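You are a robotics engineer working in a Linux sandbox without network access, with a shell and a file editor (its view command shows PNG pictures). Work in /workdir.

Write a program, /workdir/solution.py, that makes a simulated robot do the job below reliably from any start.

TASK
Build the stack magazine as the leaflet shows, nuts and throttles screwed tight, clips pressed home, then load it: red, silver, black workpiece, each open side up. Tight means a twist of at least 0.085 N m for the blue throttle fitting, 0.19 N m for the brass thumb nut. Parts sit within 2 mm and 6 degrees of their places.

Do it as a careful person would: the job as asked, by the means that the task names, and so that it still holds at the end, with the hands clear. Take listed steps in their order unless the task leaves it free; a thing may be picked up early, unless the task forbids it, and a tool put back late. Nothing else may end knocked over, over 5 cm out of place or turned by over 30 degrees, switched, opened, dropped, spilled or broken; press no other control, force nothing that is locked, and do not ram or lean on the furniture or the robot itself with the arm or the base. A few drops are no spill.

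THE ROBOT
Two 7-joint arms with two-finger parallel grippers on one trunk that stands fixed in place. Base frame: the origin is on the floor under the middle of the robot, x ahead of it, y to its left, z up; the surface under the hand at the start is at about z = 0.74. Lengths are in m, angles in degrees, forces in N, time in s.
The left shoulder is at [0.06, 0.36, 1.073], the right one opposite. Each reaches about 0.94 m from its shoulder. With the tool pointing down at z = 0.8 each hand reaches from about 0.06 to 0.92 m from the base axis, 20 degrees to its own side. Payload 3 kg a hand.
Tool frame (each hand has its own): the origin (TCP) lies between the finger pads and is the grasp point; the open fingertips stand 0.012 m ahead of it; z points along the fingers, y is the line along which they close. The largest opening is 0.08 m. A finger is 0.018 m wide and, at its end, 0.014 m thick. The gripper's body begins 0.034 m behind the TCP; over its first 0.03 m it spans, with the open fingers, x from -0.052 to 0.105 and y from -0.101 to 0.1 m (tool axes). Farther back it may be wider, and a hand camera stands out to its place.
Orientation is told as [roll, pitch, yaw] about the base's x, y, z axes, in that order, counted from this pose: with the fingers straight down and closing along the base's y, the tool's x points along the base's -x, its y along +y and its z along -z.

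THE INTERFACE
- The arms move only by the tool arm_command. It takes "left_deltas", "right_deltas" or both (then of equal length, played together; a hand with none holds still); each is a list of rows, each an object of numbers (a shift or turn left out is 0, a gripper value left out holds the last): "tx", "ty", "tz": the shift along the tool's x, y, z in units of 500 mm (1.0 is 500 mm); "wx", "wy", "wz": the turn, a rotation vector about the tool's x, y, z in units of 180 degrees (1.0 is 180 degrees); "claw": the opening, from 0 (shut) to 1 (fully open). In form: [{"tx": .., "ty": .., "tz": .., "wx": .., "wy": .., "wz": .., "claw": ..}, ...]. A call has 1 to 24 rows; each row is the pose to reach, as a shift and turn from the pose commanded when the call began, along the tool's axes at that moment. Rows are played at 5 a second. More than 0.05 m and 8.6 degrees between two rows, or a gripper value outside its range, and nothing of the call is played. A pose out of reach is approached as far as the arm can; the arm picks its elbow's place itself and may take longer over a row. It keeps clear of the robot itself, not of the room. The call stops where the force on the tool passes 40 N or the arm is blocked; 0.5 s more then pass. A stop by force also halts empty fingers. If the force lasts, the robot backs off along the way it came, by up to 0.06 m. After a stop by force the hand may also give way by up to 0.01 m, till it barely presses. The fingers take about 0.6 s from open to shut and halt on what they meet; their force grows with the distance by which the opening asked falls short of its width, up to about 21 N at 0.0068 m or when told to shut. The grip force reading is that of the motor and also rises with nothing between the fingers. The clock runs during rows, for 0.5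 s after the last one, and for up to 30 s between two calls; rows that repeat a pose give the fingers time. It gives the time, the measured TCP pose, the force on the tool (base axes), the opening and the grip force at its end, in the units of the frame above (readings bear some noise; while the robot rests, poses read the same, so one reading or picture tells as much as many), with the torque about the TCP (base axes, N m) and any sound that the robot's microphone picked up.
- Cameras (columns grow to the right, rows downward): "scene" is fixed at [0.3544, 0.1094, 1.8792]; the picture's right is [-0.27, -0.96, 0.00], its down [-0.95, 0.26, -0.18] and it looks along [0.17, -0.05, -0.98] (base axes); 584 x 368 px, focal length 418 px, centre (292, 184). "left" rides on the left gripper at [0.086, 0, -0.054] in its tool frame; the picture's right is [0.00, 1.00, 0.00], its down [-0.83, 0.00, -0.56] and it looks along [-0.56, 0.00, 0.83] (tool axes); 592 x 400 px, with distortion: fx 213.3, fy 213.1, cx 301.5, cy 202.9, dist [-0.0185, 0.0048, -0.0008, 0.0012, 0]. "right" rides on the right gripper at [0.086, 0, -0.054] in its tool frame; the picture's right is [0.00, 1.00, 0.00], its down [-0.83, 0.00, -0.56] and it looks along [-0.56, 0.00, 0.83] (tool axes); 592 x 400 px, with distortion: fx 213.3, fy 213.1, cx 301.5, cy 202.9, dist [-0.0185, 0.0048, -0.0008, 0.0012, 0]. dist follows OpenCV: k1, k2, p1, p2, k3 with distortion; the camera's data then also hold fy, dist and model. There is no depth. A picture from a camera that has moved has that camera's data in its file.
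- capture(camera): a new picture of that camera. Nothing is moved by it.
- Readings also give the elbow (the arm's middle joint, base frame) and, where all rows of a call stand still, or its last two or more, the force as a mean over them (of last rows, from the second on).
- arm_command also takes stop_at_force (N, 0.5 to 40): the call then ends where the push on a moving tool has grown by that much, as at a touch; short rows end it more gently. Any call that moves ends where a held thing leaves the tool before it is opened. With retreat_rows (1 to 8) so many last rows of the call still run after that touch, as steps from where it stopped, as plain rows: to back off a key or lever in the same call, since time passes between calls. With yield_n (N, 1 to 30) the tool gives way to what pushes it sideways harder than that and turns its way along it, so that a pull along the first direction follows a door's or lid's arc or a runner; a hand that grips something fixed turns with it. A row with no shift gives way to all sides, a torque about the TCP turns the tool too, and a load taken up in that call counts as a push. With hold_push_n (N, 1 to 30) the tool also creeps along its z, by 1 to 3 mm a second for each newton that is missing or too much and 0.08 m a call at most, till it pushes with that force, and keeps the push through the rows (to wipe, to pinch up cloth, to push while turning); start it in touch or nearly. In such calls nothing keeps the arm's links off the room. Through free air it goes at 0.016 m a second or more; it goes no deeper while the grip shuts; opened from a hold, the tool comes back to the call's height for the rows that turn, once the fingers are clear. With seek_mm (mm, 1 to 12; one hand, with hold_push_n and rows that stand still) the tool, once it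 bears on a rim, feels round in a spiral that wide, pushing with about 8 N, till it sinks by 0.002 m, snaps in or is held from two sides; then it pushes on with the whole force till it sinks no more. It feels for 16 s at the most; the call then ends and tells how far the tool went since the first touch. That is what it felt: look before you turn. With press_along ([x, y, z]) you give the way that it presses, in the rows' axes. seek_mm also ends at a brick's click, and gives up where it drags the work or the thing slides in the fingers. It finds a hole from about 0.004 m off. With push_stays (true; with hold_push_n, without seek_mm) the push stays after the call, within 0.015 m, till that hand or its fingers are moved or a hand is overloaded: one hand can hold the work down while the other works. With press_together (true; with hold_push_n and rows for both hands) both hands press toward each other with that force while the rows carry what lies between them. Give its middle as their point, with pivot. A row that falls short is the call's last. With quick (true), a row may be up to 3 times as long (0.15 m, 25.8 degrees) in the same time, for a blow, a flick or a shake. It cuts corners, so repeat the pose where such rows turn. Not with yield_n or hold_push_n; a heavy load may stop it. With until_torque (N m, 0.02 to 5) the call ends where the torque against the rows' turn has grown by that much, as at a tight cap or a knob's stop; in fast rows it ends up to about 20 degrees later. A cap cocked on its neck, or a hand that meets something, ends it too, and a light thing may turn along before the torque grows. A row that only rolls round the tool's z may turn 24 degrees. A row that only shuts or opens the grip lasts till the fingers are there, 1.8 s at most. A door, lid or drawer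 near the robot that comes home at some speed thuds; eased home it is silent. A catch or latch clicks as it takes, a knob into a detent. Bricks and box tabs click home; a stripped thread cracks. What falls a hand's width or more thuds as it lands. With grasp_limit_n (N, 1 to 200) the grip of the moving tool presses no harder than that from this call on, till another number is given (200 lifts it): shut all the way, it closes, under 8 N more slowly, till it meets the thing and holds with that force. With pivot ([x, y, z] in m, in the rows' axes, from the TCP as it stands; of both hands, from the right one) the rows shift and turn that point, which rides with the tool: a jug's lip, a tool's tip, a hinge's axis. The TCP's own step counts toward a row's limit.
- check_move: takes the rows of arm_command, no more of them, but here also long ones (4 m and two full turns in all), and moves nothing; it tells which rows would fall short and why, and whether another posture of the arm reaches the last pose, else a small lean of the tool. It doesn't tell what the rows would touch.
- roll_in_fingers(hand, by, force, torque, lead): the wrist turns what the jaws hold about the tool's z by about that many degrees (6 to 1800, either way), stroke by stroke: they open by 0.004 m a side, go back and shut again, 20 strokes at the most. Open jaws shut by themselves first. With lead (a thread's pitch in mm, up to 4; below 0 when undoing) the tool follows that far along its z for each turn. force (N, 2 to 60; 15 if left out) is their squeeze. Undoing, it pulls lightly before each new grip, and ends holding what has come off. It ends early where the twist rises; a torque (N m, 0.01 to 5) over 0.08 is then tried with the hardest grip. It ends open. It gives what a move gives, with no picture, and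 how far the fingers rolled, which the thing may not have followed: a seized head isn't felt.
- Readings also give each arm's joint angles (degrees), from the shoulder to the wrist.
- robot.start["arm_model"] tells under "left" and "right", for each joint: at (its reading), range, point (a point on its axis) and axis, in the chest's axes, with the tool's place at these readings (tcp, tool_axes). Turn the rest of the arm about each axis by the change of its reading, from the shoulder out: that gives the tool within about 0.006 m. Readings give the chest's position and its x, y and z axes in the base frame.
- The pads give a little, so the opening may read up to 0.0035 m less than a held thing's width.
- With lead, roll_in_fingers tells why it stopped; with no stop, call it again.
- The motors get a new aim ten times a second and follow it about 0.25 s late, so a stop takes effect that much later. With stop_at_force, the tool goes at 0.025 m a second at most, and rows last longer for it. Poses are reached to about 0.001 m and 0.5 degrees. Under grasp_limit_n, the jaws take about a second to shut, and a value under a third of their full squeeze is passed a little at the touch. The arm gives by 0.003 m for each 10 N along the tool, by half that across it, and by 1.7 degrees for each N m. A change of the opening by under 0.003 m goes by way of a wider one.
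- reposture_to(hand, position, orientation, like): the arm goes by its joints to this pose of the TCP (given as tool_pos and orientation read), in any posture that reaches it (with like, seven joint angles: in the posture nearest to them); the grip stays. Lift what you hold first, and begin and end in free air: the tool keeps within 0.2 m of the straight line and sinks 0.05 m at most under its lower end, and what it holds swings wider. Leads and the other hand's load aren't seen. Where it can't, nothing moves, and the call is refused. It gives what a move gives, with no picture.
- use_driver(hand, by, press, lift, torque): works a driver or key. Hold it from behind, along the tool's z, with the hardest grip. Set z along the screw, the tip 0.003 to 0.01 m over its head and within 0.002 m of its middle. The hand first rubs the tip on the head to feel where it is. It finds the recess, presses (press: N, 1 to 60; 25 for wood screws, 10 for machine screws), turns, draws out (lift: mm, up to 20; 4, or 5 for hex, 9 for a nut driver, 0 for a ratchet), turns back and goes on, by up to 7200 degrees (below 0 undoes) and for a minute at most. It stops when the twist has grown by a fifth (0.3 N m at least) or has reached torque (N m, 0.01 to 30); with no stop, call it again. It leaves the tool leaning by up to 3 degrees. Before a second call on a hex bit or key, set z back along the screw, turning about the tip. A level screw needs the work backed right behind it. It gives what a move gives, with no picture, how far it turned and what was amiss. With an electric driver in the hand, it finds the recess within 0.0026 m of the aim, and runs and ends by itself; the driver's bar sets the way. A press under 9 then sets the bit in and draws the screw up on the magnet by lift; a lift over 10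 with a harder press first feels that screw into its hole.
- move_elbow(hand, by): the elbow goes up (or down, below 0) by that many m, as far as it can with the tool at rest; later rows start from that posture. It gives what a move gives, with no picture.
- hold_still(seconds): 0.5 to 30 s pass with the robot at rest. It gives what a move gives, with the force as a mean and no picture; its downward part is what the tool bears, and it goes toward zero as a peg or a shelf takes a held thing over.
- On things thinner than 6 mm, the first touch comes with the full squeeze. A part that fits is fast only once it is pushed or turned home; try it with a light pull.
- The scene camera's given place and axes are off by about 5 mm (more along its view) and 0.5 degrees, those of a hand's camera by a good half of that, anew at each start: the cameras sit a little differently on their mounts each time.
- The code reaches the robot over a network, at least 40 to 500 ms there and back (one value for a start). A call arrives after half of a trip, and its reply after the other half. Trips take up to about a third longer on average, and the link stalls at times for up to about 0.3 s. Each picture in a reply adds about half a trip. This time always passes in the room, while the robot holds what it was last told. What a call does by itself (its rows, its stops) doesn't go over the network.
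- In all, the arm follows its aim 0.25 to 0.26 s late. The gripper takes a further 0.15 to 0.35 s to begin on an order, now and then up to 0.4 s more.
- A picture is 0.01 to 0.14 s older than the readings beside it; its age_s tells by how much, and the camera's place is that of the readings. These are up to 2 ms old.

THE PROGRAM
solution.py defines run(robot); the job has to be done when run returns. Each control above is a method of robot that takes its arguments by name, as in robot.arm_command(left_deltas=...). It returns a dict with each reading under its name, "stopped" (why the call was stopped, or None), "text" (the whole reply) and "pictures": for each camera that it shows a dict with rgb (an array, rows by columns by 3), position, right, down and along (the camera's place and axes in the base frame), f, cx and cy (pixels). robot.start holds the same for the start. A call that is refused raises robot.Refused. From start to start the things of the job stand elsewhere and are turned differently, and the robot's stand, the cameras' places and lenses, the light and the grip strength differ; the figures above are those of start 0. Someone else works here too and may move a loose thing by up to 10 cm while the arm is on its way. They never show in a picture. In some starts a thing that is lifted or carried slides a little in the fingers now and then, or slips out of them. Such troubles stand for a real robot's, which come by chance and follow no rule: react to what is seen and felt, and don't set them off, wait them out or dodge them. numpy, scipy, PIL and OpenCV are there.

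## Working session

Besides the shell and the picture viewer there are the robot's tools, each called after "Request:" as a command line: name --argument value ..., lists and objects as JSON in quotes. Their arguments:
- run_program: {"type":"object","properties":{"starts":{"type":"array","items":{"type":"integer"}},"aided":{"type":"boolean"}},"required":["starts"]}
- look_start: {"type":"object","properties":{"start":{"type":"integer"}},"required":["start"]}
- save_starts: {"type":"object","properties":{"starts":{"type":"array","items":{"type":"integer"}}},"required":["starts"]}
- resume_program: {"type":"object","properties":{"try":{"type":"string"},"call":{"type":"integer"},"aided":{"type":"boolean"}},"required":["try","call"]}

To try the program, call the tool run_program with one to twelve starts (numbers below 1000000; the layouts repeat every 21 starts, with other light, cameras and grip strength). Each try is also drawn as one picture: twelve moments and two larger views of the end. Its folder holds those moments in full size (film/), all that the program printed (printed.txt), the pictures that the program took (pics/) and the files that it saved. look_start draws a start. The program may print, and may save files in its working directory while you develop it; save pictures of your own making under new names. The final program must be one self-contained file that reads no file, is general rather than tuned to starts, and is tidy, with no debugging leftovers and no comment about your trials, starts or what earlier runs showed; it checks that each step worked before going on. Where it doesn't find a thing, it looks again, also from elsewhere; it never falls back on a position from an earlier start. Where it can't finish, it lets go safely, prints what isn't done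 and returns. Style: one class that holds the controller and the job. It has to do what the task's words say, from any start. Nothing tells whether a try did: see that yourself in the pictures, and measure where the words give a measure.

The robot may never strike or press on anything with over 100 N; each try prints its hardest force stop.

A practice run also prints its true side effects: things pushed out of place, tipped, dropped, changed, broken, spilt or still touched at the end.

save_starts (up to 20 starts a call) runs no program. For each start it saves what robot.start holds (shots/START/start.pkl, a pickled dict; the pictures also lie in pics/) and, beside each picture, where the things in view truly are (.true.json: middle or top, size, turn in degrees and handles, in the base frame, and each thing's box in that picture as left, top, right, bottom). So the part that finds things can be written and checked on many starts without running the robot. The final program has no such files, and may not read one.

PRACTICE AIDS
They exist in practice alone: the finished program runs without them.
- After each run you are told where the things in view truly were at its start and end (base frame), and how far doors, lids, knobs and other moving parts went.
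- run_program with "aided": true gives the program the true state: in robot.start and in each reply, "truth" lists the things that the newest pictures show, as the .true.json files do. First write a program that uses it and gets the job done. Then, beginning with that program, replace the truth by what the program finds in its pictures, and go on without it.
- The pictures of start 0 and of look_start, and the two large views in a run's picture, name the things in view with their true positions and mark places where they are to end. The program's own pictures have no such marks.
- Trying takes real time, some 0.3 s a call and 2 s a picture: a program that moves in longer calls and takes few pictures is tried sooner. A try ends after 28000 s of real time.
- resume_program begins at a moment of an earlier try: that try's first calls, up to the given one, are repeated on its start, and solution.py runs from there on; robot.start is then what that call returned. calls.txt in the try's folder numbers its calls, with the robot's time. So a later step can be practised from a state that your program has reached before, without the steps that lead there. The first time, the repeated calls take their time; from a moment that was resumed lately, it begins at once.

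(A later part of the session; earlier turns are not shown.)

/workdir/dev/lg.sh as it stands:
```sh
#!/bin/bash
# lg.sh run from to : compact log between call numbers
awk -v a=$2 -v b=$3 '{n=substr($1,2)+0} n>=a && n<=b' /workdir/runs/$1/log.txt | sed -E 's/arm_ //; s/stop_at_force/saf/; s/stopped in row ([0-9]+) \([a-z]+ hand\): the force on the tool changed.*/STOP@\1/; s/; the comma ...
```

```bash
cd /workdir; cut -c1-170 runs/017_start13/job.txt | sed -E 's/ +/ /g; s/\[ /[/g' | head -230
```

```text
[32] enlist throttle [603.7 162.8 740. ] -0 m0.45 s0.67 c0.38
[32] survey lost: [] plate [722.5 45.4 740. ] -85
[32] == 0 rail t=51
[32] plan rail [686.5 361.5 740. ] -2 l lean 0 x 0 slant 0 cost 6 
[35] see rail s0.86 c0.97 d [0.4 0.2 0. 0. -0. -0.1]
[40] picked gap 16.1
[43] held rail s0.80 c0.98 d [0.6 0.3 -1.1 -0.3 -0.2 -0.3]
[43] plate plate s0.60 c1.00 d [0. -0. -0. -0. -0. 0.]
[47] seek [[0.0001, 0.0, -0.0001]] it sank and bears again, or is held from two sides; the comm 
[47] release off [-0.2 -0.5 -0. ] 
[51] plate plate s0.65 c0.99 d [0.1 -0.6 -0. -0. -0. -0.4]
[51] inspect rail s0.84 c0.99 d [0.1 0.6 -0.3 -0.1 -0.3 0. ]
[51] == 1 rail t=118
[51] plan rail [884.5 379.3 740. ] 16 l lean 20 x 0 slant 0 cost 9 
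[53] see rail s0.85 c0.98 d [-0.3 -0.2 0. -0. -0. -0.1]
[58] picked gap 15.7
[61] held rail s0.69 c1.00 #1 d [1.2 0.3 -2.2 -0. -0.2 -0.1]
[61] plate plate s0.70 c0.96 d [-0.5 -0.1 -0. -0. 0. 0.1]
[64] release off [0.2 -0.3 0.4] 
[68] plate plate s0.67 c0.96 d [0.2 0.1 -0. -0. 0. -0.1]
[68] inspect rail s0.83 c0.99 d [-0.5 -0.2 -0.1 -0. -0.1 -0. ]
[68] == 2 stop t=149
[68] plan stop [523.9 275.5 740. ] 38 l lean 20 x 0 slant 0 cost 14 
[70] see stop s0.79 c0.84 #1 d [0.5 -0.2 -0. -0. -0. -0. ]
[75] picked gap 17.5
[78] held stop s0.63 c0.88 d [-0.1 0.9 -0.3 0.6 -0.2 0.4]
[78] plate plate s0.63 c0.96 d [-0. -0.7 -0. -0. 0. 0. ]
[81] release off [0. -0.8 0.2] 
[85] plate plate s0.58 c0.94 d [-0.2 0. -0. -0. 0. 0.1]
[85] inspect stop s0.76 c0.84 d [-0.1 -0.1 -0.5 -0.1 0.4 0.1]
[85] == 3 pusher t=178
[85] plan pusher [489.4 383.6 740. ] 50 l lean 0 x -17 slant 0 cost 8 
[88] see pusher s0.69 c0.90 d [0.2 -0.5 -0. -0. -0. -0.3]
[93] !! call the pusher slipped out of the fingers
[93] == 3 pusher t=196
[99] !located pusher [493.9 386.7 740. ] 50 ['[493.9 386.7 740. ] 50 m1.00 s0.71 c0.91', '[493.9 386.9 760.7] 91 tilt 179 m0.93 s0.56 c0.98', '[481.4 403.1 762.3] -131 
[99] plan pusher [493.9 386.7 740. ] 50 l lean 0 x -17 slant 0 cost 8 
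[101] see pusher s0.68 c0.90 d [0.6 0. 0. -0. -0. -0. ]
[106] picked gap 40.9
[109] held pusher s0.59 c0.98 d [0.4 0.7 0.4 0.4 0. 0.7]
[109] plate plate s0.64 c0.98 d [0.3 0.7 -0. -0. -0. -0.1]
[113] seek [[0.0021, -0.0005, -0.0267]] it sank and bears again, or is held from two sides; the comm 
[113] release off [1.9 -0.3 0.5] 
[117] plate plate s0.66 c0.93 d [-0.1 -0.2 -0. -0. -0. -0.2]
[117] inspect pusher s0.65 c0.90 d [-0.1 0.7 -0.5 -0.3 -0.5 -1.2]
[117] == 4 cylinder t=240
[117] plan cylinder [732.7 313.1 740. ] 174 l lean 0 x 3 slant 0 cost 4 
[119] see cylinder s0.67 c0.83 d [-0.4 0.6 0. 0. -0. -0. ]
[124] picked gap 16.7
[126] held cylinder s0.63 c0.89 d [0.4 0.3 0.1 0. -0.3 -0.1]
[126] plate plate s0.58 c0.91 d [0.2 0.4 -0. -0. -0. 0.3]
[129] heard snap
[129] release off [-0.1 -0.5 0.1] snap
[133] plate plate s0.60 c0.93 d [-0.1 -0.2 -0. -0. 0. -0.1]
[133] inspect cylinder s0.74 c0.95 d [-0.4 -0. 0.3 0. 0.3 0.1]
[133] == 5 throttle t=267
[133] plan throttle [467.8 83.2 740. ] -0 l lean 0 x 0 slant 0 cost 2 
[135] see throttle s0.66 c0.58 d [0.4 0.4 0. 0. 0. -0. ]
[140] picked gap 16.4
[142] held throttle s0.65 c0.45 d [0.3 0. 0.3 -0.4 -0. -0. ]
[142] plate plate s0.63 c0.94 d [0. -0.4 -0. 0. 0. -0.1]
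[142] base cylinder s0.66 c0.91 d [0. 0.1 0. -0. -0. 0.2]
[145] release off [0.1 -0. 2.4] 
[149] plate plate s0.66 c0.93 d [-0.3 -0. -0. -0. -0. 0.1]
[149] inspect throttle s0.71 c0.75 d [0.1 -0.1 -0.3 -0. 0.1 -0. ]
[153] roll 1080.0 z 805.6 
[154] roll 174.0 z 805.9 the twist at the wrist rose to the torque asked for 
[157] plate plate s0.66 c0.93 d [-0.2 -0. -0. -0. -0. 0. ]
[157] inspect throttle s0.74 c0.79 d [0.1 -0.1 -0.5 0. -0. 0. ]
[157] == 6 throttle t=411
[157] plan throttle [603.7 162.8 740. ] -0 l lean 0 x 0 slant 0 cost 2 
[159] see throttle s0.68 c0.54 d [0.9 0.2 -0. -0. -0. -0. ]
[164] picked gap 16.1
[166] held throttle s0.67 c0.62 d [-0.3 -0.1 0.7 -0.4 0.5 0. ]
[166] plate plate s0.61 c0.90 d [0. 0.3 -0. 0. -0. 0. ]
[166] base cylinder s0.69 c0.97 d [-0. 0.2 0. -0. -0. 0.1]
[169] heard pop
[169] release off [-0.6 0.2 2.8] 
[173] plate plate s0.64 c0.92 d [-0.2 -0.5 -0. 0. -0. -0. ]
[173] inspect throttle s0.65 c0.83 d [0.3 0.3 -0.8 -0.2 0.2 0. ]
[177] roll 1070.0 z 804.8 
[178] roll 721.0 z 805.4 
[179] roll 411.0 z 805.1 
[180] roll 569.0 z 805.4 
[182] !! screw the throttle did not come tight
[182] == 6 throttle t=702
[185] plate plate s0.63 c0.92 d [0.2 0.1 -0. -0. 0. -0.1]
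[185] inspect throttle s0.69 c0.80 d [0.2 -0.3 -0.7 0.1 0.1 -0. ]
[189] roll 232.0 z 804.8 the arm has no room for the strokes 
[190] roll 342.0 z 804.9 
[191] roll 459.0 z 804.4 
[192] roll 539.0 z 804.9 
[193] roll 586.0 z 805.5 the twist at the wrist rose to the torque asked for 
[196] plate plate s0.57 c0.96 d [-0.4 0.1 0. 0. -0. -0. ]
[196] inspect throttle s0.70 c0.85 d [0.3 0. -0.1 -0.3 0.2 0. ]
[196] == 7 pin t=1038
[196] plan pin [478.5 206. 740. ] 0 l lean 0 x 0 slant 0 cost 8 
[198] see pin s0.75 c0.76 #1 d [0.7 0.9 -0. -0. -0. -0. ]
[203] picked gap 13.0
[205] held pin s0.70 c0.85 d [-1.4 0.2 -0.6 0.3 0.8 -0. ]
[205] plate plate s0.54 c0.95 d [0.8 0.2 -0. -0. 0. -0. ]
[205] base cylinder s0.52 c0.98 d [0.4 -0.1 0. -0. -0. 0.3]
[209] seek [[0.0005, 0.0011, -0.007]] it sank and bears again, or is held from two sides; the comm 
[209] release off [0.2 1.6 8.8] 
[213] plate plate s0.63 c0.94 d [-0.5 -0.2 -0. -0. 0. 0. ]
[213] inspect pin s0.76 c0.93 d [0.2 0.9 0.4 -0.4 -0. -0. ]
[213] == 8 sensor t=1066
[213] plan sensor [546.5 192.8 740. ] -95 r lean 10 x 0 slant 0 cost 4 
[217] see sensor s0.84 c0.96 d [0.6 0.5 0. -0. 0. -1.7]
[222] picked gap 24.7
[224] held sensor s0.79 c0.94 d [-0.2 -0.2 0.1 -0.3 -0.5 -0. ]
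[224] plate plate s0.51 c0.88 d [-0.1 0. 0. -0. 0. 0. ]
[224] base stop s0.71 c0.89 d [0. 0.2 -0. -0. -0. 0.1]
[227] heard snap
[227] release off [-0.4 -1.1 -0. ] snap
[231] plate plate s0.52 c0.88 d [0.1 0. 0. 0. 0. -0.1]
[231] inspect sensor s0.87 c0.94 d [1.1 -0.1 0.6 0.3 0.5 0.4]
[231] == 9 reed t=1100
[231] plan reed [546. -63.1 761. ] -90 l lean 0 x 0 slant 0 cost 3 
[235] see reed s0.79 c0.86 d [-0.4 -0.8 0. -0. 0. 0.4]
[240] picked gap 23.5
[242] held reed s0.62 c0.78 d [-0.5 0.3 0.7 0.6 1.7 -0.2]
[242] plate plate s0.58 c0.89 d [0.7 0.3 0. -0. 0. 0.4]
[242] base cylinder s0.51 c0.87 d [-0.3 0. 0. -0. -0. 0.2]
[245] heard snap, snap
[245] release off [-0.3 1. 0.3] snap
[249] plate plate s0.62 c0.92 d [-1.1 -0.3 -0. -0. -0. -0.2]
[249] inspect reed s0.81 c0.54 d [-0. -0. -0.3 -0.1 0.2 0. ]
[249] == 10 reed t=1134
[249] plan reed [545.8 -17.1 761. ] -90 l lean 0 x 0 slant 0 cost 3 
[251] see reed s0.75 c0.69 d [-0.4 -1.2 0. 0. 0. -2. ]
[256] picked gap 23.8
[258] held reed s0.57 c0.81 d [-0. -0.3 1. -0.5 2.4 -0.1]
[258] plate plate s0.65 c0.89 d [0.3 0.1 -0. -0. -0. -0. ]
[258] base cylinder s0.69 c1.00 d [0.3 0. 0. -0. 0. 0. ]
[261] heard snap
[261] release off [-0.9 0.3 0.2] snap
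[265] plate plate s0.63 c0.89 d [-0.1 -0.1 -0. -0. 0. 0. ]
[265] inspect reed s0.65 c0.89 d [-0.3 -0.2 0.4 -0.4 -0.1 0.9]
[265] == 11 bridge t=1158
[265] plan bridge [760.5 -244.1 740. ] 41 r lean 0 x 0 slant 0 cost 2 
[268] see bridge s0.71 c0.95 d [0.2 0.7 -0. 0. 0. 0. ]
[273] picked gap 57.5
[275] held bridge s0.63 c0.98 d [-0.2 -0.5 0.1 0.1 0.3 0. ]
[275] plate plate s0.53 c0.91 d [0.5 -0.3 0. 0. -0. -0.1]
[278] release off [0.2 0.3 -0.1] 
[282] plate plate s0.60 c0.90 d [-0.1 0.3 0. 0. 0. -0. ]
[282] inspect bridge s0.72 c0.94 d [-0.3 0.6 -0.4 0.1 0.4 0. ]
[282] == 12 nut t=1189
[282] plan nut [610.8 32.9 740. ] -0 l lean 0 x 0 slant 0 cost 2 
[285] see nut s0.90 c0.85 d [0. 0.3 -0. -0. -0. -0. ]
[290] picked gap 23.6
[292] held nut s0.85 c0.93 d [0.1 0.1 0.5 0.1 -0.4 0. ]
[292] plate plate s0.49 c0.90 d [-0.5 -0. -0. -0. 0. 0.2]
[295] release off [-0.2 -0.3 6.6] 
[299] plate plate s0.53 c0.88 d [-0.2 -0.3 -0. -0. 0. 0. ]
[299] inspect nut s0.86 c0.85 d [-0.2 -0.1 0.6 -0. -0.1 -0. ]
[303] roll 1070.0 z 820.6 
[304] roll 900.0 z 818.5 
[305] roll 900.0 z 818.7 
[306] roll 900.0 z 819.4 
[307] roll 900.0 z 819.8 
[309] !! screw the nut did not come tight
[309] == 12 nut t=1570
[313] plate plate s0.59 c0.90 d [0.1 -0.5 -0. -0. 0. -0.2]
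[313] inspect nut s0.89 c0.85 d [-0.8 -0.1 -1.2 0.1 -0.3 0. ]
[317] roll 890.0 z 818.6 
[318] roll 900.0 z 818.9 
[319] roll 900.0 z 819.2 
[320] roll 900.0 z 820.3 
[321] roll 95.0 z 819.4 the twist at the wrist rose to the torque asked for 
[324] plate plate s0.54 c0.90 d [-0.2 -1.3 -0. 0. 0. -0.4]
[324] inspect nut s0.84 c0.77 d [-0.1 -0.4 -0.1 -0.1 0.3 -0. ]
[324] == 13 nut t=1880
[324] plan nut [567.7 -225.3 740. ] 0 r lean 0 x 0 slant 0 cost 2 
[328] see nut s0.92 c0.86 d [0.3 0.5 0. 0. -0. -0. ]
[333] picked gap 23.8
[335] held nut s0.70 c0.93 d [-0.4 0.3 0.2 0.3 -0. 0. ]
[335] plate plate s0.54 c0.92 d [0.3 -0.3 0. 0. 0. -0.1]
[338] release off [-0.4 -0.2 6.2] 
[342] plate plate s0.58 c0.86 d [-0.5 -0.1 0. -0. 0. 0. ]
[342] inspect nut s0.83 c0.87 #1 d [1.3 0.1 1.9 0. 0.6 -0. ]
[346] roll 1050.0 z 820.2 
[347] roll 900.0 z 817.4 
[348] roll 463.0 z 816.3 the twist at the wrist rose to the torque asked for 
[351] plate plate s0.55 c0.91 d [0.3 0.1 -0. -0. 0. -0. ]
[351] inspect nut s0.89 c0.78 d [0.4 -0.2 -0.1 0.1 -0.1 0. ]
[351] == 14 tube t=2107
[351] plan tube [463.4 -302.7 740. ] 0 r lean 0 x 0 slant 0 cost 0 
[353] see tube s0.69 c0.98 d [-0.2 -0. 0. 0. -0. 0. ]
[358] picked gap 49.3
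[360] held tube s0.60 c0.77 d [-0.8 0.6 0.8 0.1 -0.1 -0. ]
[360] plate plate s0.60 c0.90 d [0.2 -0. -0. 0. 0. -0.1]
[360] base bridge s0.62 c0.91 d [-0. 0.2 -0. -0. 0. 0.1]
[363] release off [-0.6 -0.4 -0.2] 
[367] plate plate s0.63 c0.89 d [0.1 0.1 -0. 0. 0. 0.1]
[367] inspect tube s0.71 c0.52 d [0.8 -0.3 0.1 0.1 -0.5 -0. ]
[367] == 15 red workpiece t=2134
[367] plan red workpiece [574.9 -172.4 740. ] 0 r lean 0 x 0 slant 0 cost 8 
[369] see red workpiece s0.80 c1.00 d [-0. 0.2 -0. 0. -0. -0. ]
[374] picked gap 38.8
[376] held red workpiece s0.69 c1.00 d [0.7 0.6 -0.1 0.2 0.1 0.1]
[376] plate plate s0.62 c0.79 d [0.1 -0.2 -0. 0. 0. 0.1]
[376] base tube s0.69 c0.36 d [0. -0.2 -0. 0. -0. 0. ]
[379] release off [0.1 -0.3 0.5] 
[380] heard thud
[384] plate plate s0.63 c0.81 d [-0. 0.1 -0. 0. -0. -0.1]
[384] inspect red workpiece s0.23 c0.64 d [0.7 -0.4 0.1 -0.5 0.2 0. ]
[384] == 16 silver workpiece t=2160
[384] plan silver workpiece [533.4 -301.1 740. ] 0 r lean 0 x 0 slant 0 cost 8 
[386] see silver workpiece s0.57 c0.72 d [0.3 0.3 -0. -0. 0. -0. ]
[391] picked gap 39.1
[393] held silver workpiece s0.53 c0.58 #6 d [0.6 0.4 0.2 0.1 -0.9 0.1]
[393] plate plate s0.62 c0.80 d [0.1 0.1 0. 0. 0. 0. ]
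[393] base tube s0.63 c0.40 d [0. -0.3 -0. 0. -0. -0. ]
[396] release off [-0.4 -0.2 -0.9] 
[401] plate plate s0.62 c0.82 d [0.2 0.1 -0. 0. -0. 0. ]
[401] inspect silver workpiece s0.55 c0.90 d [1. -0.1 -1.4 0.5 0.1 0. ]
[401] == 17 black workpiece t=2187
[401] plan black workpiece [477.7 -51.1 740. ] -0 r lean 0 x 0 slant 0 cost 8 
[403] see black workpiece s0.66 c0.85 #1 d [0.4 0.3 -0. -0. 0. 0. ]
[408] picked gap 39.1
[410] held black workpiece s0.56 c0.97 d [0.3 0.5 -0.2 0.3 0.2 0. ]
[410] plate plate s0.62 c0.85 d [-0.2 -0. -0. 0. 0. -0. ]
[410] base tube s0.64 c0.60 d [0.2 -0.3 -0. 0. -0. -0. ]
[413] release off [0.6 0.3 0.7] 
[418] plate plate s0.64 c0.80 d [0.3 -0.2 -0. 0. 0. 0. ]
[418] inspect black workpiece s0.57 c0.86 d [0.6 1.3 0. 0.3 0.3 0. ]
[420] end 18 sim 2220.6 real 2297
```

```bash
cd /workdir; dev/lg.sh 017_start13 167 194 250 | grep -v '##'; dev/lg.sh 017_start13 301 307 250 | grep -v '##';  dev/lg.sh 017_start13 317 321 250 | grep -v '##'; dev/lg.sh 017_start13 346 348 250 | grep -v '##'
```

```text
[167] 428s l 3 at [716. 112.3 818.7] [0.4 -0.2 -70.2] F [-0.1,0.4,0.8] M [0.02,0.03,0.02] gap 16.1 39.8 | q 
[168] 429s l 4 at [715.6 111.1 812.9] [0.4 -0.2 -69.7] F [0.0,0.5,-0.8] M [0.03,0.0,-0.01] gap 16.1 39.8 | q 
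[169] 431s l 4 saf: 6 at [715.8 111.8 806.2] [0.4 -0.2 -69.9] F [0.0,0.5,0.2] M [-0.02,0.05,0.04] gap 16.1 39.8 heard: pop STOP@4
[170] 432s l 1 gap: 24.0 at [715.8 111.9 806.2] [0.4 -0.2 -69.9] F [-0.5,-0.3,0.3] M [-0.03,0.02,0.0] gap 24.7 0.0 | q 
[171] 433s l 4 at [716.2 111.4 835.5] [0.4 -0.2 -69.9] F [0.5,-0.2,0.1] M [0.01,0.04,0.02] gap 24.7 0.1 | q 
[172] 434s l 3 gap: 80.0 at [716.4 111.1 865.7] [0.4 -0.2 -69.9] F [0.0,-0.2,0.0] M [0.01,0.03,-0.03] gap 79.6 0.0 | q 
[174] 437s l 6 gap: 80.0 at [715.9 112.2 837.2] [0.4 -0.2 -65.8] F [-0.9,-0.2,0.3] M [-0.03,-0.01,-0.02] gap 79.6 0.1 | q [10,44,13,90,-13,47,-38]
[175] 438s l 5 saf: 6,gap: 28.0 at [715.8 112.3 814.8] [0.1 0.1 -65.8] F [-0.9,-1.3,-0.1] M [-0.01,0.0,0.03] gap 27.9 0.2 | q 
[176] 440s l 3 saf: 6 at [715.7 111.3 806. ] [-0.2 0.4 -65.8] F [0.5,0.2,-0.5] M [0.01,-0.01,-0.02] gap 27.9 0.0 | q 
[177] 505s roll l 0 by: 1440,torque: 0.125,lead: 0.8 at [715.7 110.8 804.8] [-0.5 0.2 123.5] F [0.9,0.3,-0.5] M [0.0,-0.02,-0.02] gap 27.7 0.1 fingers rolled: 1070.0 strokes: 7 | q [-10,56,39,87,-42,52,-193]
[178] 574s roll l 0 by: 1440,torque: 0.125,lead: 0.8 at [715.3 111.8 805.4] [-0.6 0.4 110.1] F [1.1,-0.2,-0.6] M [0.0,0.01,-0.02] gap 27.6 0.1 fingers rolled: 721.0 strokes: 7 | q [-12,56,41,88,-44,52,-206]
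[179] 638s roll l 0 by: 1440,torque: 0.125,lead: 0.8 at [715.8 112.3 805.1] [0.9 0.7 -118.1] F [-0.5,0.7,0.4] M [0.01,-0.01,0.0] gap 27.6 0.1 fingers rolled: 411.0 strokes: 7 | q [4,48,20,90,-22,45,-85]
[180] 699s roll l 0 by: 1440,torque: 0.125,lead: 0.8 at [715.2 111.2 805.4] [1.2 0.1 -87.9] F [-0.1,0.3,0.0] M [0.01,0.0,0.01] gap 27.0 0.0 fingers rolled: 569.0 strokes: 7 | q [8,47,15,90,-17,44,-57]
[181] 701s l 4 at [715.6 111.5 834.5] [1.2 0.1 -87.9] F [-0.3,0.1,1.0] M [-0.05,0.01,0.0] gap 27.0 0.2 | q 
[182] 702s l 3 gap: 80.0 at [714.9 110.6 864.7] [1.3 0.1 -87.9] F [0.4,-0.5,-0.4] M [0.01,0.02,0.01] gap 79.5 0.1 | q 
[183] 704s l 7 gap: 80.0 at [716.4 112. 868.9] [-0.2 0.4 -65.5] F [-0.8,-0.9,0.5] M [0.0,0.02,0.01] gap 79.5 0.0 | q [10,41,13,89,-11,51,-38]
[186] 707s l 5 gap: 80.0 at [715.3 111.3 833.9] [0.1 0.1 -65.5] F [0.4,0.3,0.0] M [0.0,0.01,0.0] gap 79.5 0.1 | q 
[187] 708s l 5 saf: 6,gap: 28.0 at [716.4 112.4 811.9] [0.1 0.1 -66. ] F [-0.3,0.7,0.0] M [-0.02,-0.01,0.01] gap 27.6 0.1 | q 
[188] 710s l 3 saf: 6 at [715.1 110.9 804.4] [-0.1 -0.1 -65.7] F [-0.4,-0.3,-0.3] M [0.07,0.0,0.0] gap 27.6 0.0 | q 
[189] 768s roll l 0 by: 1440,torque: 0.125,lead: 0.8 at [715.6 112.8 804.8] [-0.2 0.5 97. ] F [-0.4,0.2,0.1] M [0.01,-0.04,0.0] gap 16.7 12.1 fingers rolled: 232.0 strokes: 9 stopped: the arm has no room for the strokes | q [-27,79,71,85,-76,72,-210]
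[190] 831s roll l 0 by: 1440,torque: 0.125,lead: 0.8 at [715.6 111.4 804.9] [-0.3 0.5 96.8] F [0.7,-0.4,0.1] M [0.03,0.0,0.04] gap 27.7 0.1 fingers rolled: 342.0 strokes: 8 | q [-27,79,71,85,-77,72,-210]
[191] 893s roll l 0 by: 1440,torque: 0.125,lead: 0.8 at [716.2 110.8 804.4] [0.1 0.7 163. ] F [0.5,-0.1,-0.3] M [-0.03,-0.01,-0.01] gap 27.7 0.1 fingers rolled: 459.0 strokes: 7 | q [-9,55,37,88,-39,50,-155]
[192] 955s roll l 0 by: 1440,torque: 0.125,lead: 0.8 at [714.5 110.4 804.9] [0.3 0.9 -161.2] F [-0.5,0.6,0.3] M [-0.01,0.0,-0.02] gap 27.1 0.0 fingers rolled: 539.0 strokes: 6 | q [-7,53,35,88,-38,49,-120]
[193] 1035s roll l 0 by: 1440,torque: 0.125,lead: 0.8 at [715.4 110.8 805.5] [-0.3 -0.6 21.7] F [-0.4,0.8,0.4] M [-0.01,0.02,-0.02] gap 27.7 0.0 fingers rolled: 586.0 strokes: 9 stopped: the twist at the wrist rose to the torque asked for | q [23,46,
[194] 1037s l 4 at [714.8 111.1 835.4] [-0.3 -0.6 21.7] F [-0.3,1.1,0.1] M [0.03,-0.04,0.0] gap 27.7 0.0 | q 
[301] 1224s l 5 saf: 6,gap: 36.2 at [693.8 0.8 828.9] [-0.2 -0.1 -74.5] F [0.1,0.6,0.3] M [-0.03,0.0,0.04] gap 35.5 0.0 | q 
[302] 1225s l 3 saf: 6 at [695.1 2.1 822.7] [-0.3 -0.1 -74.5] F [0.5,0.6,0.4] M [0.0,-0.02,0.01] gap 35.5 0.1 | q 
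[303] 1292s roll l 0 by: 1440,torque: 0.25,lead: 0.8 at [695. 1.7 820.6] [-0.8 0. 115.6] F [0.0,0.1,0.4] M [0.01,-0.01,0.01] gap 37.9 0.1 fingers rolled: 1070.0 strokes: 7 | q [1,58,39,79,-41,57,-195]
[304] 1357s roll l 0 by: 1440,torque: 0.25,lead: 0.8 at [695. 1.3 818.5] [-0.6 -0.2 115.3] F [1.2,0.0,-1.2] M [0.04,-0.01,-0.02] gap 37.9 0.1 fingers rolled: 900.0 strokes: 6 | q [2,59,39,78,-41,57,-195]
[305] 1426s roll l 0 by: 1440,torque: 0.25,lead: 0.8 at [694.8 1.8 818.7] [-0.3 0.2 114.9] F [0.4,0.7,-0.7] M [-0.02,0.01,0.0] gap 38.3 0.1 fingers rolled: 900.0 strokes: 6 | q [1,58,39,79,-40,56,-196]
[306] 1497s roll l 0 by: 1440,torque: 0.25,lead: 0.8 at [694.5 1.9 819.4] [-0.1 0.8 114.8] F [-0.7,0.4,0.3] M [0.02,-0.01,0.03] gap 38.2 0.1 fingers rolled: 900.0 strokes: 6 | q [1,58,39,79,-40,56,-196]
[307] 1567s roll l 0 by: 1440,torque: 0.25,lead: 0.8 at [693.2 1.9 819.8] [-0.1 1.1 114.7] F [-0.9,0.1,-1.1] M [-0.01,-0.01,0.0] gap 38.2 0.1 fingers rolled: 900.0 strokes: 6 | q [0,58,40,80,-40,55,-196]
[317] 1643s roll l 0 by: 1440,torque: 0.25,lead: 0.8 at [693.6 2.6 818.6] [-0.2 0.4 115.8] F [-0.4,0.4,-0.4] M [-0.01,-0.01,0.0] gap 38.2 0.0 fingers rolled: 890.0 strokes: 6 | q [1,58,39,79,-40,56,-195]
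[318] 1712s roll l 0 by: 1440,torque: 0.25,lead: 0.8 at [694.1 2.1 818.9] [0.1 0.6 116.5] F [0.7,-0.7,-0.1] M [0.0,-0.01,-0.01] gap 38.2 0.1 fingers rolled: 900.0 strokes: 6 | q [1,58,39,79,-40,56,-195]
[319] 1782s roll l 0 by: 1440,torque: 0.25,lead: 0.8 at [692.8 2.5 819.2] [-0.1 0.5 116.4] F [0.4,-0.5,-0.7] M [0.0,0.01,-0.02] gap 38.2 0.1 fingers rolled: 900.0 strokes: 6 | q [1,58,39,80,-40,56,-194]
[320] 1850s roll l 0 by: 1440,torque: 0.25,lead: 0.8 at [691. 2.5 820.3] [-0.2 0.6 116.9] F [-0.2,0.4,0.6] M [-0.02,-0.01,-0.02] gap 38.2 0.1 fingers rolled: 900.0 strokes: 6 | q [1,58,39,80,-40,56,-194]
[321] 1876s roll l 0 by: 1440,torque: 0.25,lead: 0.8 at [692.2 1.5 819.4] [0.2 0.2 -155.2] F [0.3,0.1,0.2] M [-0.03,-0.03,-0.01] gap 37.7 0.1 fingers rolled: 95.0 strokes: 3 stopped: the twist at the wrist rose to the torque asked for | q [10,53,26,8
[346] 1986s roll r 0 by: 1440,torque: 0.25,lead: 0.8 at [757.3 -70.3 820.2] [-0.2 -0.1 -83.6] F [-1.1,-0.3,-0.3] M [0.02,0.0,0.03] gap 37.8 0.0 fingers rolled: 1050.0 strokes: 7 | q [31,56,-12,70,12,55,100]
[347] 2052s roll r 0 by: 1440,torque: 0.25,lead: 0.8 at [757. -71.1 817.4] [-0.8 0.4 -83.8] F [0.3,-0.8,-0.4] M [0.01,-0.03,-0.02] gap 37.8 0.1 fingers rolled: 900.0 strokes: 6 | q [31,57,-12,69,13,56,100]
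[348] 2104s roll r 0 by: 1440,torque: 0.25,lead: 0.8 at [756.9 -70.3 816.3] [0.1 0.4 -9.9] F [-0.1,0.3,-0.1] M [0.02,-0.02,0.01] gap 37.8 0.1 fingers rolled: 463.0 strokes: 5 stopped: the twist at the wrist rose to the torque asked for | q [23,56,0,7
```

```bash
cd /workdir; grep -E '!|==|roll|heard|seek|plan rail' runs/017_start0/job.txt | cut -c1-150 | sed -E 's/ +/ /g; s/\[ /[/g'; echo; grep -vE 'plate plate' runs/017_start14/job.txt | cut -c1-200 | sed -E 's/ +/ /g; s/\[ /[/g' | head -50
```

```text
[32] == 0 rail t=52
[32] plan rail [739.9 362.9 740. ] 90 l lean 0 x 0 slant 0 cost 3 
[46] seek [[-0.0003, 0.0007, -0.0224]] it sank and bears again, or is held from two sides; the comm 
[50] == 1 rail t=119
[50] plan rail [886.4 417.4 740. ] 89 l lean 0 x 0 slant 19 cost 34 -> [460. 160. 740.] 90
[65] plan rail [459.4 160.4 740. ] -90 r lean 0 x 0 slant 0 cost 3 
[83] == 2 stop t=184
[103] == 3 pusher t=226
[119] == 4 cylinder t=256
[131] heard snap
[135] == 5 throttle t=280
[155] roll 1032.0 z 803.2 the twist at the wrist rose to the torque asked for 
[158] == 6 throttle t=396
[182] roll 890.0 z 804.5 it has come off its thread and is still held pop
[183] roll 184.0 z 804.1 the twist at the wrist rose to the torque asked for 
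[186] == 7 pin t=542
[198] heard snap
[202] == 8 sensor t=567
[215] heard snap
[219] == 9 reed t=596
[231] heard snap
[235] == 10 reed t=621
[247] heard snap
[251] == 11 bridge t=646
[268] == 12 nut t=678
[290] roll 1070.0 z 821.1 
[291] roll 900.0 z 820.3 
[292] roll 900.0 z 820.4 
[293] roll 900.0 z 820.4 
[294] roll 208.0 z 819.4 it turns too hard, or the strokes slip, at about 0.21 N m 
[296] !! screw the nut did not come tight
[296] == 12 nut t=1022
[303] roll 890.0 z 820.0 
[304] roll 900.0 z 820.7 
[305] roll 900.0 z 820.2 
[306] roll 900.0 z 820.1 
[307] roll 900.0 z 820.3 
[309] !! screw the nut did not come tight
[309] == 12 nut t=1356
[317] roll 1070.0 z 819.9 
[318] roll 900.0 z 820.0 
[319] roll 605.0 z 819.5 it turns too hard, or the strokes slip, at about 0.22 N m 
[320] roll 990.0 z 820.6 
[321] roll 900.0 z 820.8 
[323] !! screw the nut did not come tight
[323] == 12 nut t=1714
[331] roll 1070.0 z 820.1 
[332] roll 785.0 z 819.7 it turns too hard, or the strokes slip, at about 0.24 N m 
[333] roll 864.0 z 819.4 it turns too hard, or the strokes slip, at about 0.19 N m 
[334] roll 1060.0 z 820.4 
[335] roll 900.0 z 819.5 
[337] !! screw the nut did not come tight
[337] == 12 nut t=2088
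[345] roll 1070.0 z 820.0 
[346] roll 900.0 z 819.7 
[347] roll 900.0 z 819.9 
[348] roll 830.0 z 820.3 
[349] roll 1010.0 z 820.8 
[351] !! screw the nut did not come tight
[351] == 12 nut t=2450
[359] roll 1070.0 z 819.9 
[360] roll 730.0 z 820.2 
[361] roll 900.0 z 820.2 
[362] roll 375.0 z 820.8 
[363] roll 303.0 z 819.5 the grip shut on nothing 
[364] roll 0.0 z 819.5 the jaws are shut, and hold nothing 
[365] roll 0.0 z 819.4 the jaws are shut, and hold nothing 
[367] !! screw the nut did not come tight

[32] survey lost: [] plate [713.6 -19.9 740. ] -97
[32] == 0 rail t=59
[32] plan rail [715.6 285.6 740. ] 95 l lean 0 x 0 slant 0 cost 7 
[35] see rail s0.78 c0.98 d [-0.4 0. 0. -0. 0. -0. ]
[40] picked gap 16.0
[41] !stop stopped in row 11 (left hand): the held thing left the tool; the commanded pose is now the measured one 
[41] !! call the rail slipped out of the fingers
[41] == 0 rail t=111
[47] !located rail [712.3 208.8 776.1] 100 tilt 173 ['[712.3 208.8 776.1] 100 tilt 173 m0.64 s0.78 c0.99', '[715.4 208.7 740. ] 85 m0.79 s0.33 c0.98', '[703.4 206.1 751. ] 88 tilt 62 m0.71 s0.32 c0.
[47] plan rail [909.9 271.7 740. ] 130 l lean 30 x -25 slant 0 cost 19 
[49] see rail s0.86 c0.99 d [-0.2 0.4 0. -0. -0. -0.5]
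[54] picked gap 15.9
[57] held rail s0.85 c1.00 d [0.9 -0.2 0. -0.1 0.4 -0.4]
[61] seek [[0.0002, 0.0005, -0.03]] it sank and bears again, or is held from two sides; the comm 
[61] release off [-0.2 -0.1 0.4] 
[65] inspect rail s0.88 c0.99 d [-0.8 0.1 -0.3 -0. -0.2 -0.4]
[65] == 1 rail t=160
[65] plan rail [712.3 208.8 776.1] 100 tilt 173 l lean 19 x 0 slant 0 cost 23 -> [620. 86.5 814.5] -90 tilt 90
[68] see rail s0.85 c0.99 d [-0.3 -0.2 0.6 -0.8 -0. 0.2]
[73] picked gap 15.6
[76] held rail s0.90 c1.00 d [-0.8 -0. -0.1 -0.2 0.2 0.3]
[81] plan rail [619.7 86.9 814.5] -90 tilt 90 r lean 25 x 0 slant 0 cost 14 -> [620. 66.5 814.5] -90 tilt 90
[86] see rail s0.89 c0.99 d [1.4 0.1 0.1 -0.2 -0.6 -0.1]
[90] !not picked gap 27.4
[90] plan rail [619.9 87. 815.9] -90 tilt 91 r lean 24 x 0 slant 0 cost 14 -> [620. 66.5 814.5] -90 tilt 90
[92] see rail s0.91 c0.99 d [0.1 0.3 0. -0.4 0. -0.1]
[96] !not picked gap 26.3
[96] plan rail [620.2 87. 816.1] -91 tilt 91 r lean 24 x 0 slant 0 cost 14 -> [620. 66.5 814.5] -90 tilt 90
[98] see rail s0.88 c0.99 d [-0.1 0.4 -0.5 -1.1 0.1 0. ]
[102] !not picked gap 27.1
[102] plan rail [620.5 86.5 816. ] -92 tilt 91 r lean 24 x 0 slant 0 cost 14 -> [620. 66.5 814.5] -90 tilt 90
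[104] see rail s0.89 c0.99 d [0.1 -0.6 0.7 -0.3 -0.2 -0. ]
[108] !not picked gap 27.5
[108] plan rail [620. 87.2 816.1] -92 tilt 91 r lean 24 x 0 slant 0 cost 14 -> [620. 66.5 814.5] -90 tilt 90
[110] see rail s0.92 c0.99 d [0.1 0.1 0.2 -0.8 0.1 0. ]
[114] !not picked gap 26.9
[114] plan rail [620.1 87.4 816.1] -93 tilt 91 r lean 24 x 0 slant 0 cost 14 -> [620. 66.5 814.5] -90 tilt 90
[116] see rail s0.90 c0.99 d [0.1 0.5 -0.6 2.8 -0.1 -0. ]
[120] !not picked gap 26.9
[120] plan rail [620.6 86.8 816.2] -90 tilt 91 r lean 24 x 0 slant 0 cost 14 -> [620. 66.5 814.5] -90 tilt 90
[122] see rail s0.91 c0.98 d [-0. -0.4 0.8 -0.7 -0.1 0. ]
[126] !not picked gap 27.6
[126] plan rail [620.2 87.6 816.2] -91 tilt 91 r lean 24 x 0 slant 0 cost 14 -> [620. 66.5 814.5] -90 tilt 90
[128] see rail s0.92 c0.99 d [-0.2 0.4 -0.3 -0.2 0.2 0. ]
[132] !not picked gap 27.2
[132] plan rail [620.6 87.3 816. ] -91 tilt 91 r lean 24 x 0 slant 0 cost 14 -> [620. 66.5 814.5] -90 tilt 90
[134] see rail s0.89 c0.98 d [-0.2 -0.2 0.3 1.3 0.1 -0. ]
[138] !not picked gap 27.0
[138] plan rail [620.4 87.5 815.8] -90 tilt 91 r lean 24 x 0 slant 0 cost 14 -> [620. 66.5 814.5] -90 tilt 90
[140] see rail s0.90 c0.99 d [0.3 0. 0. 0.5 -0.1 0. ]
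```

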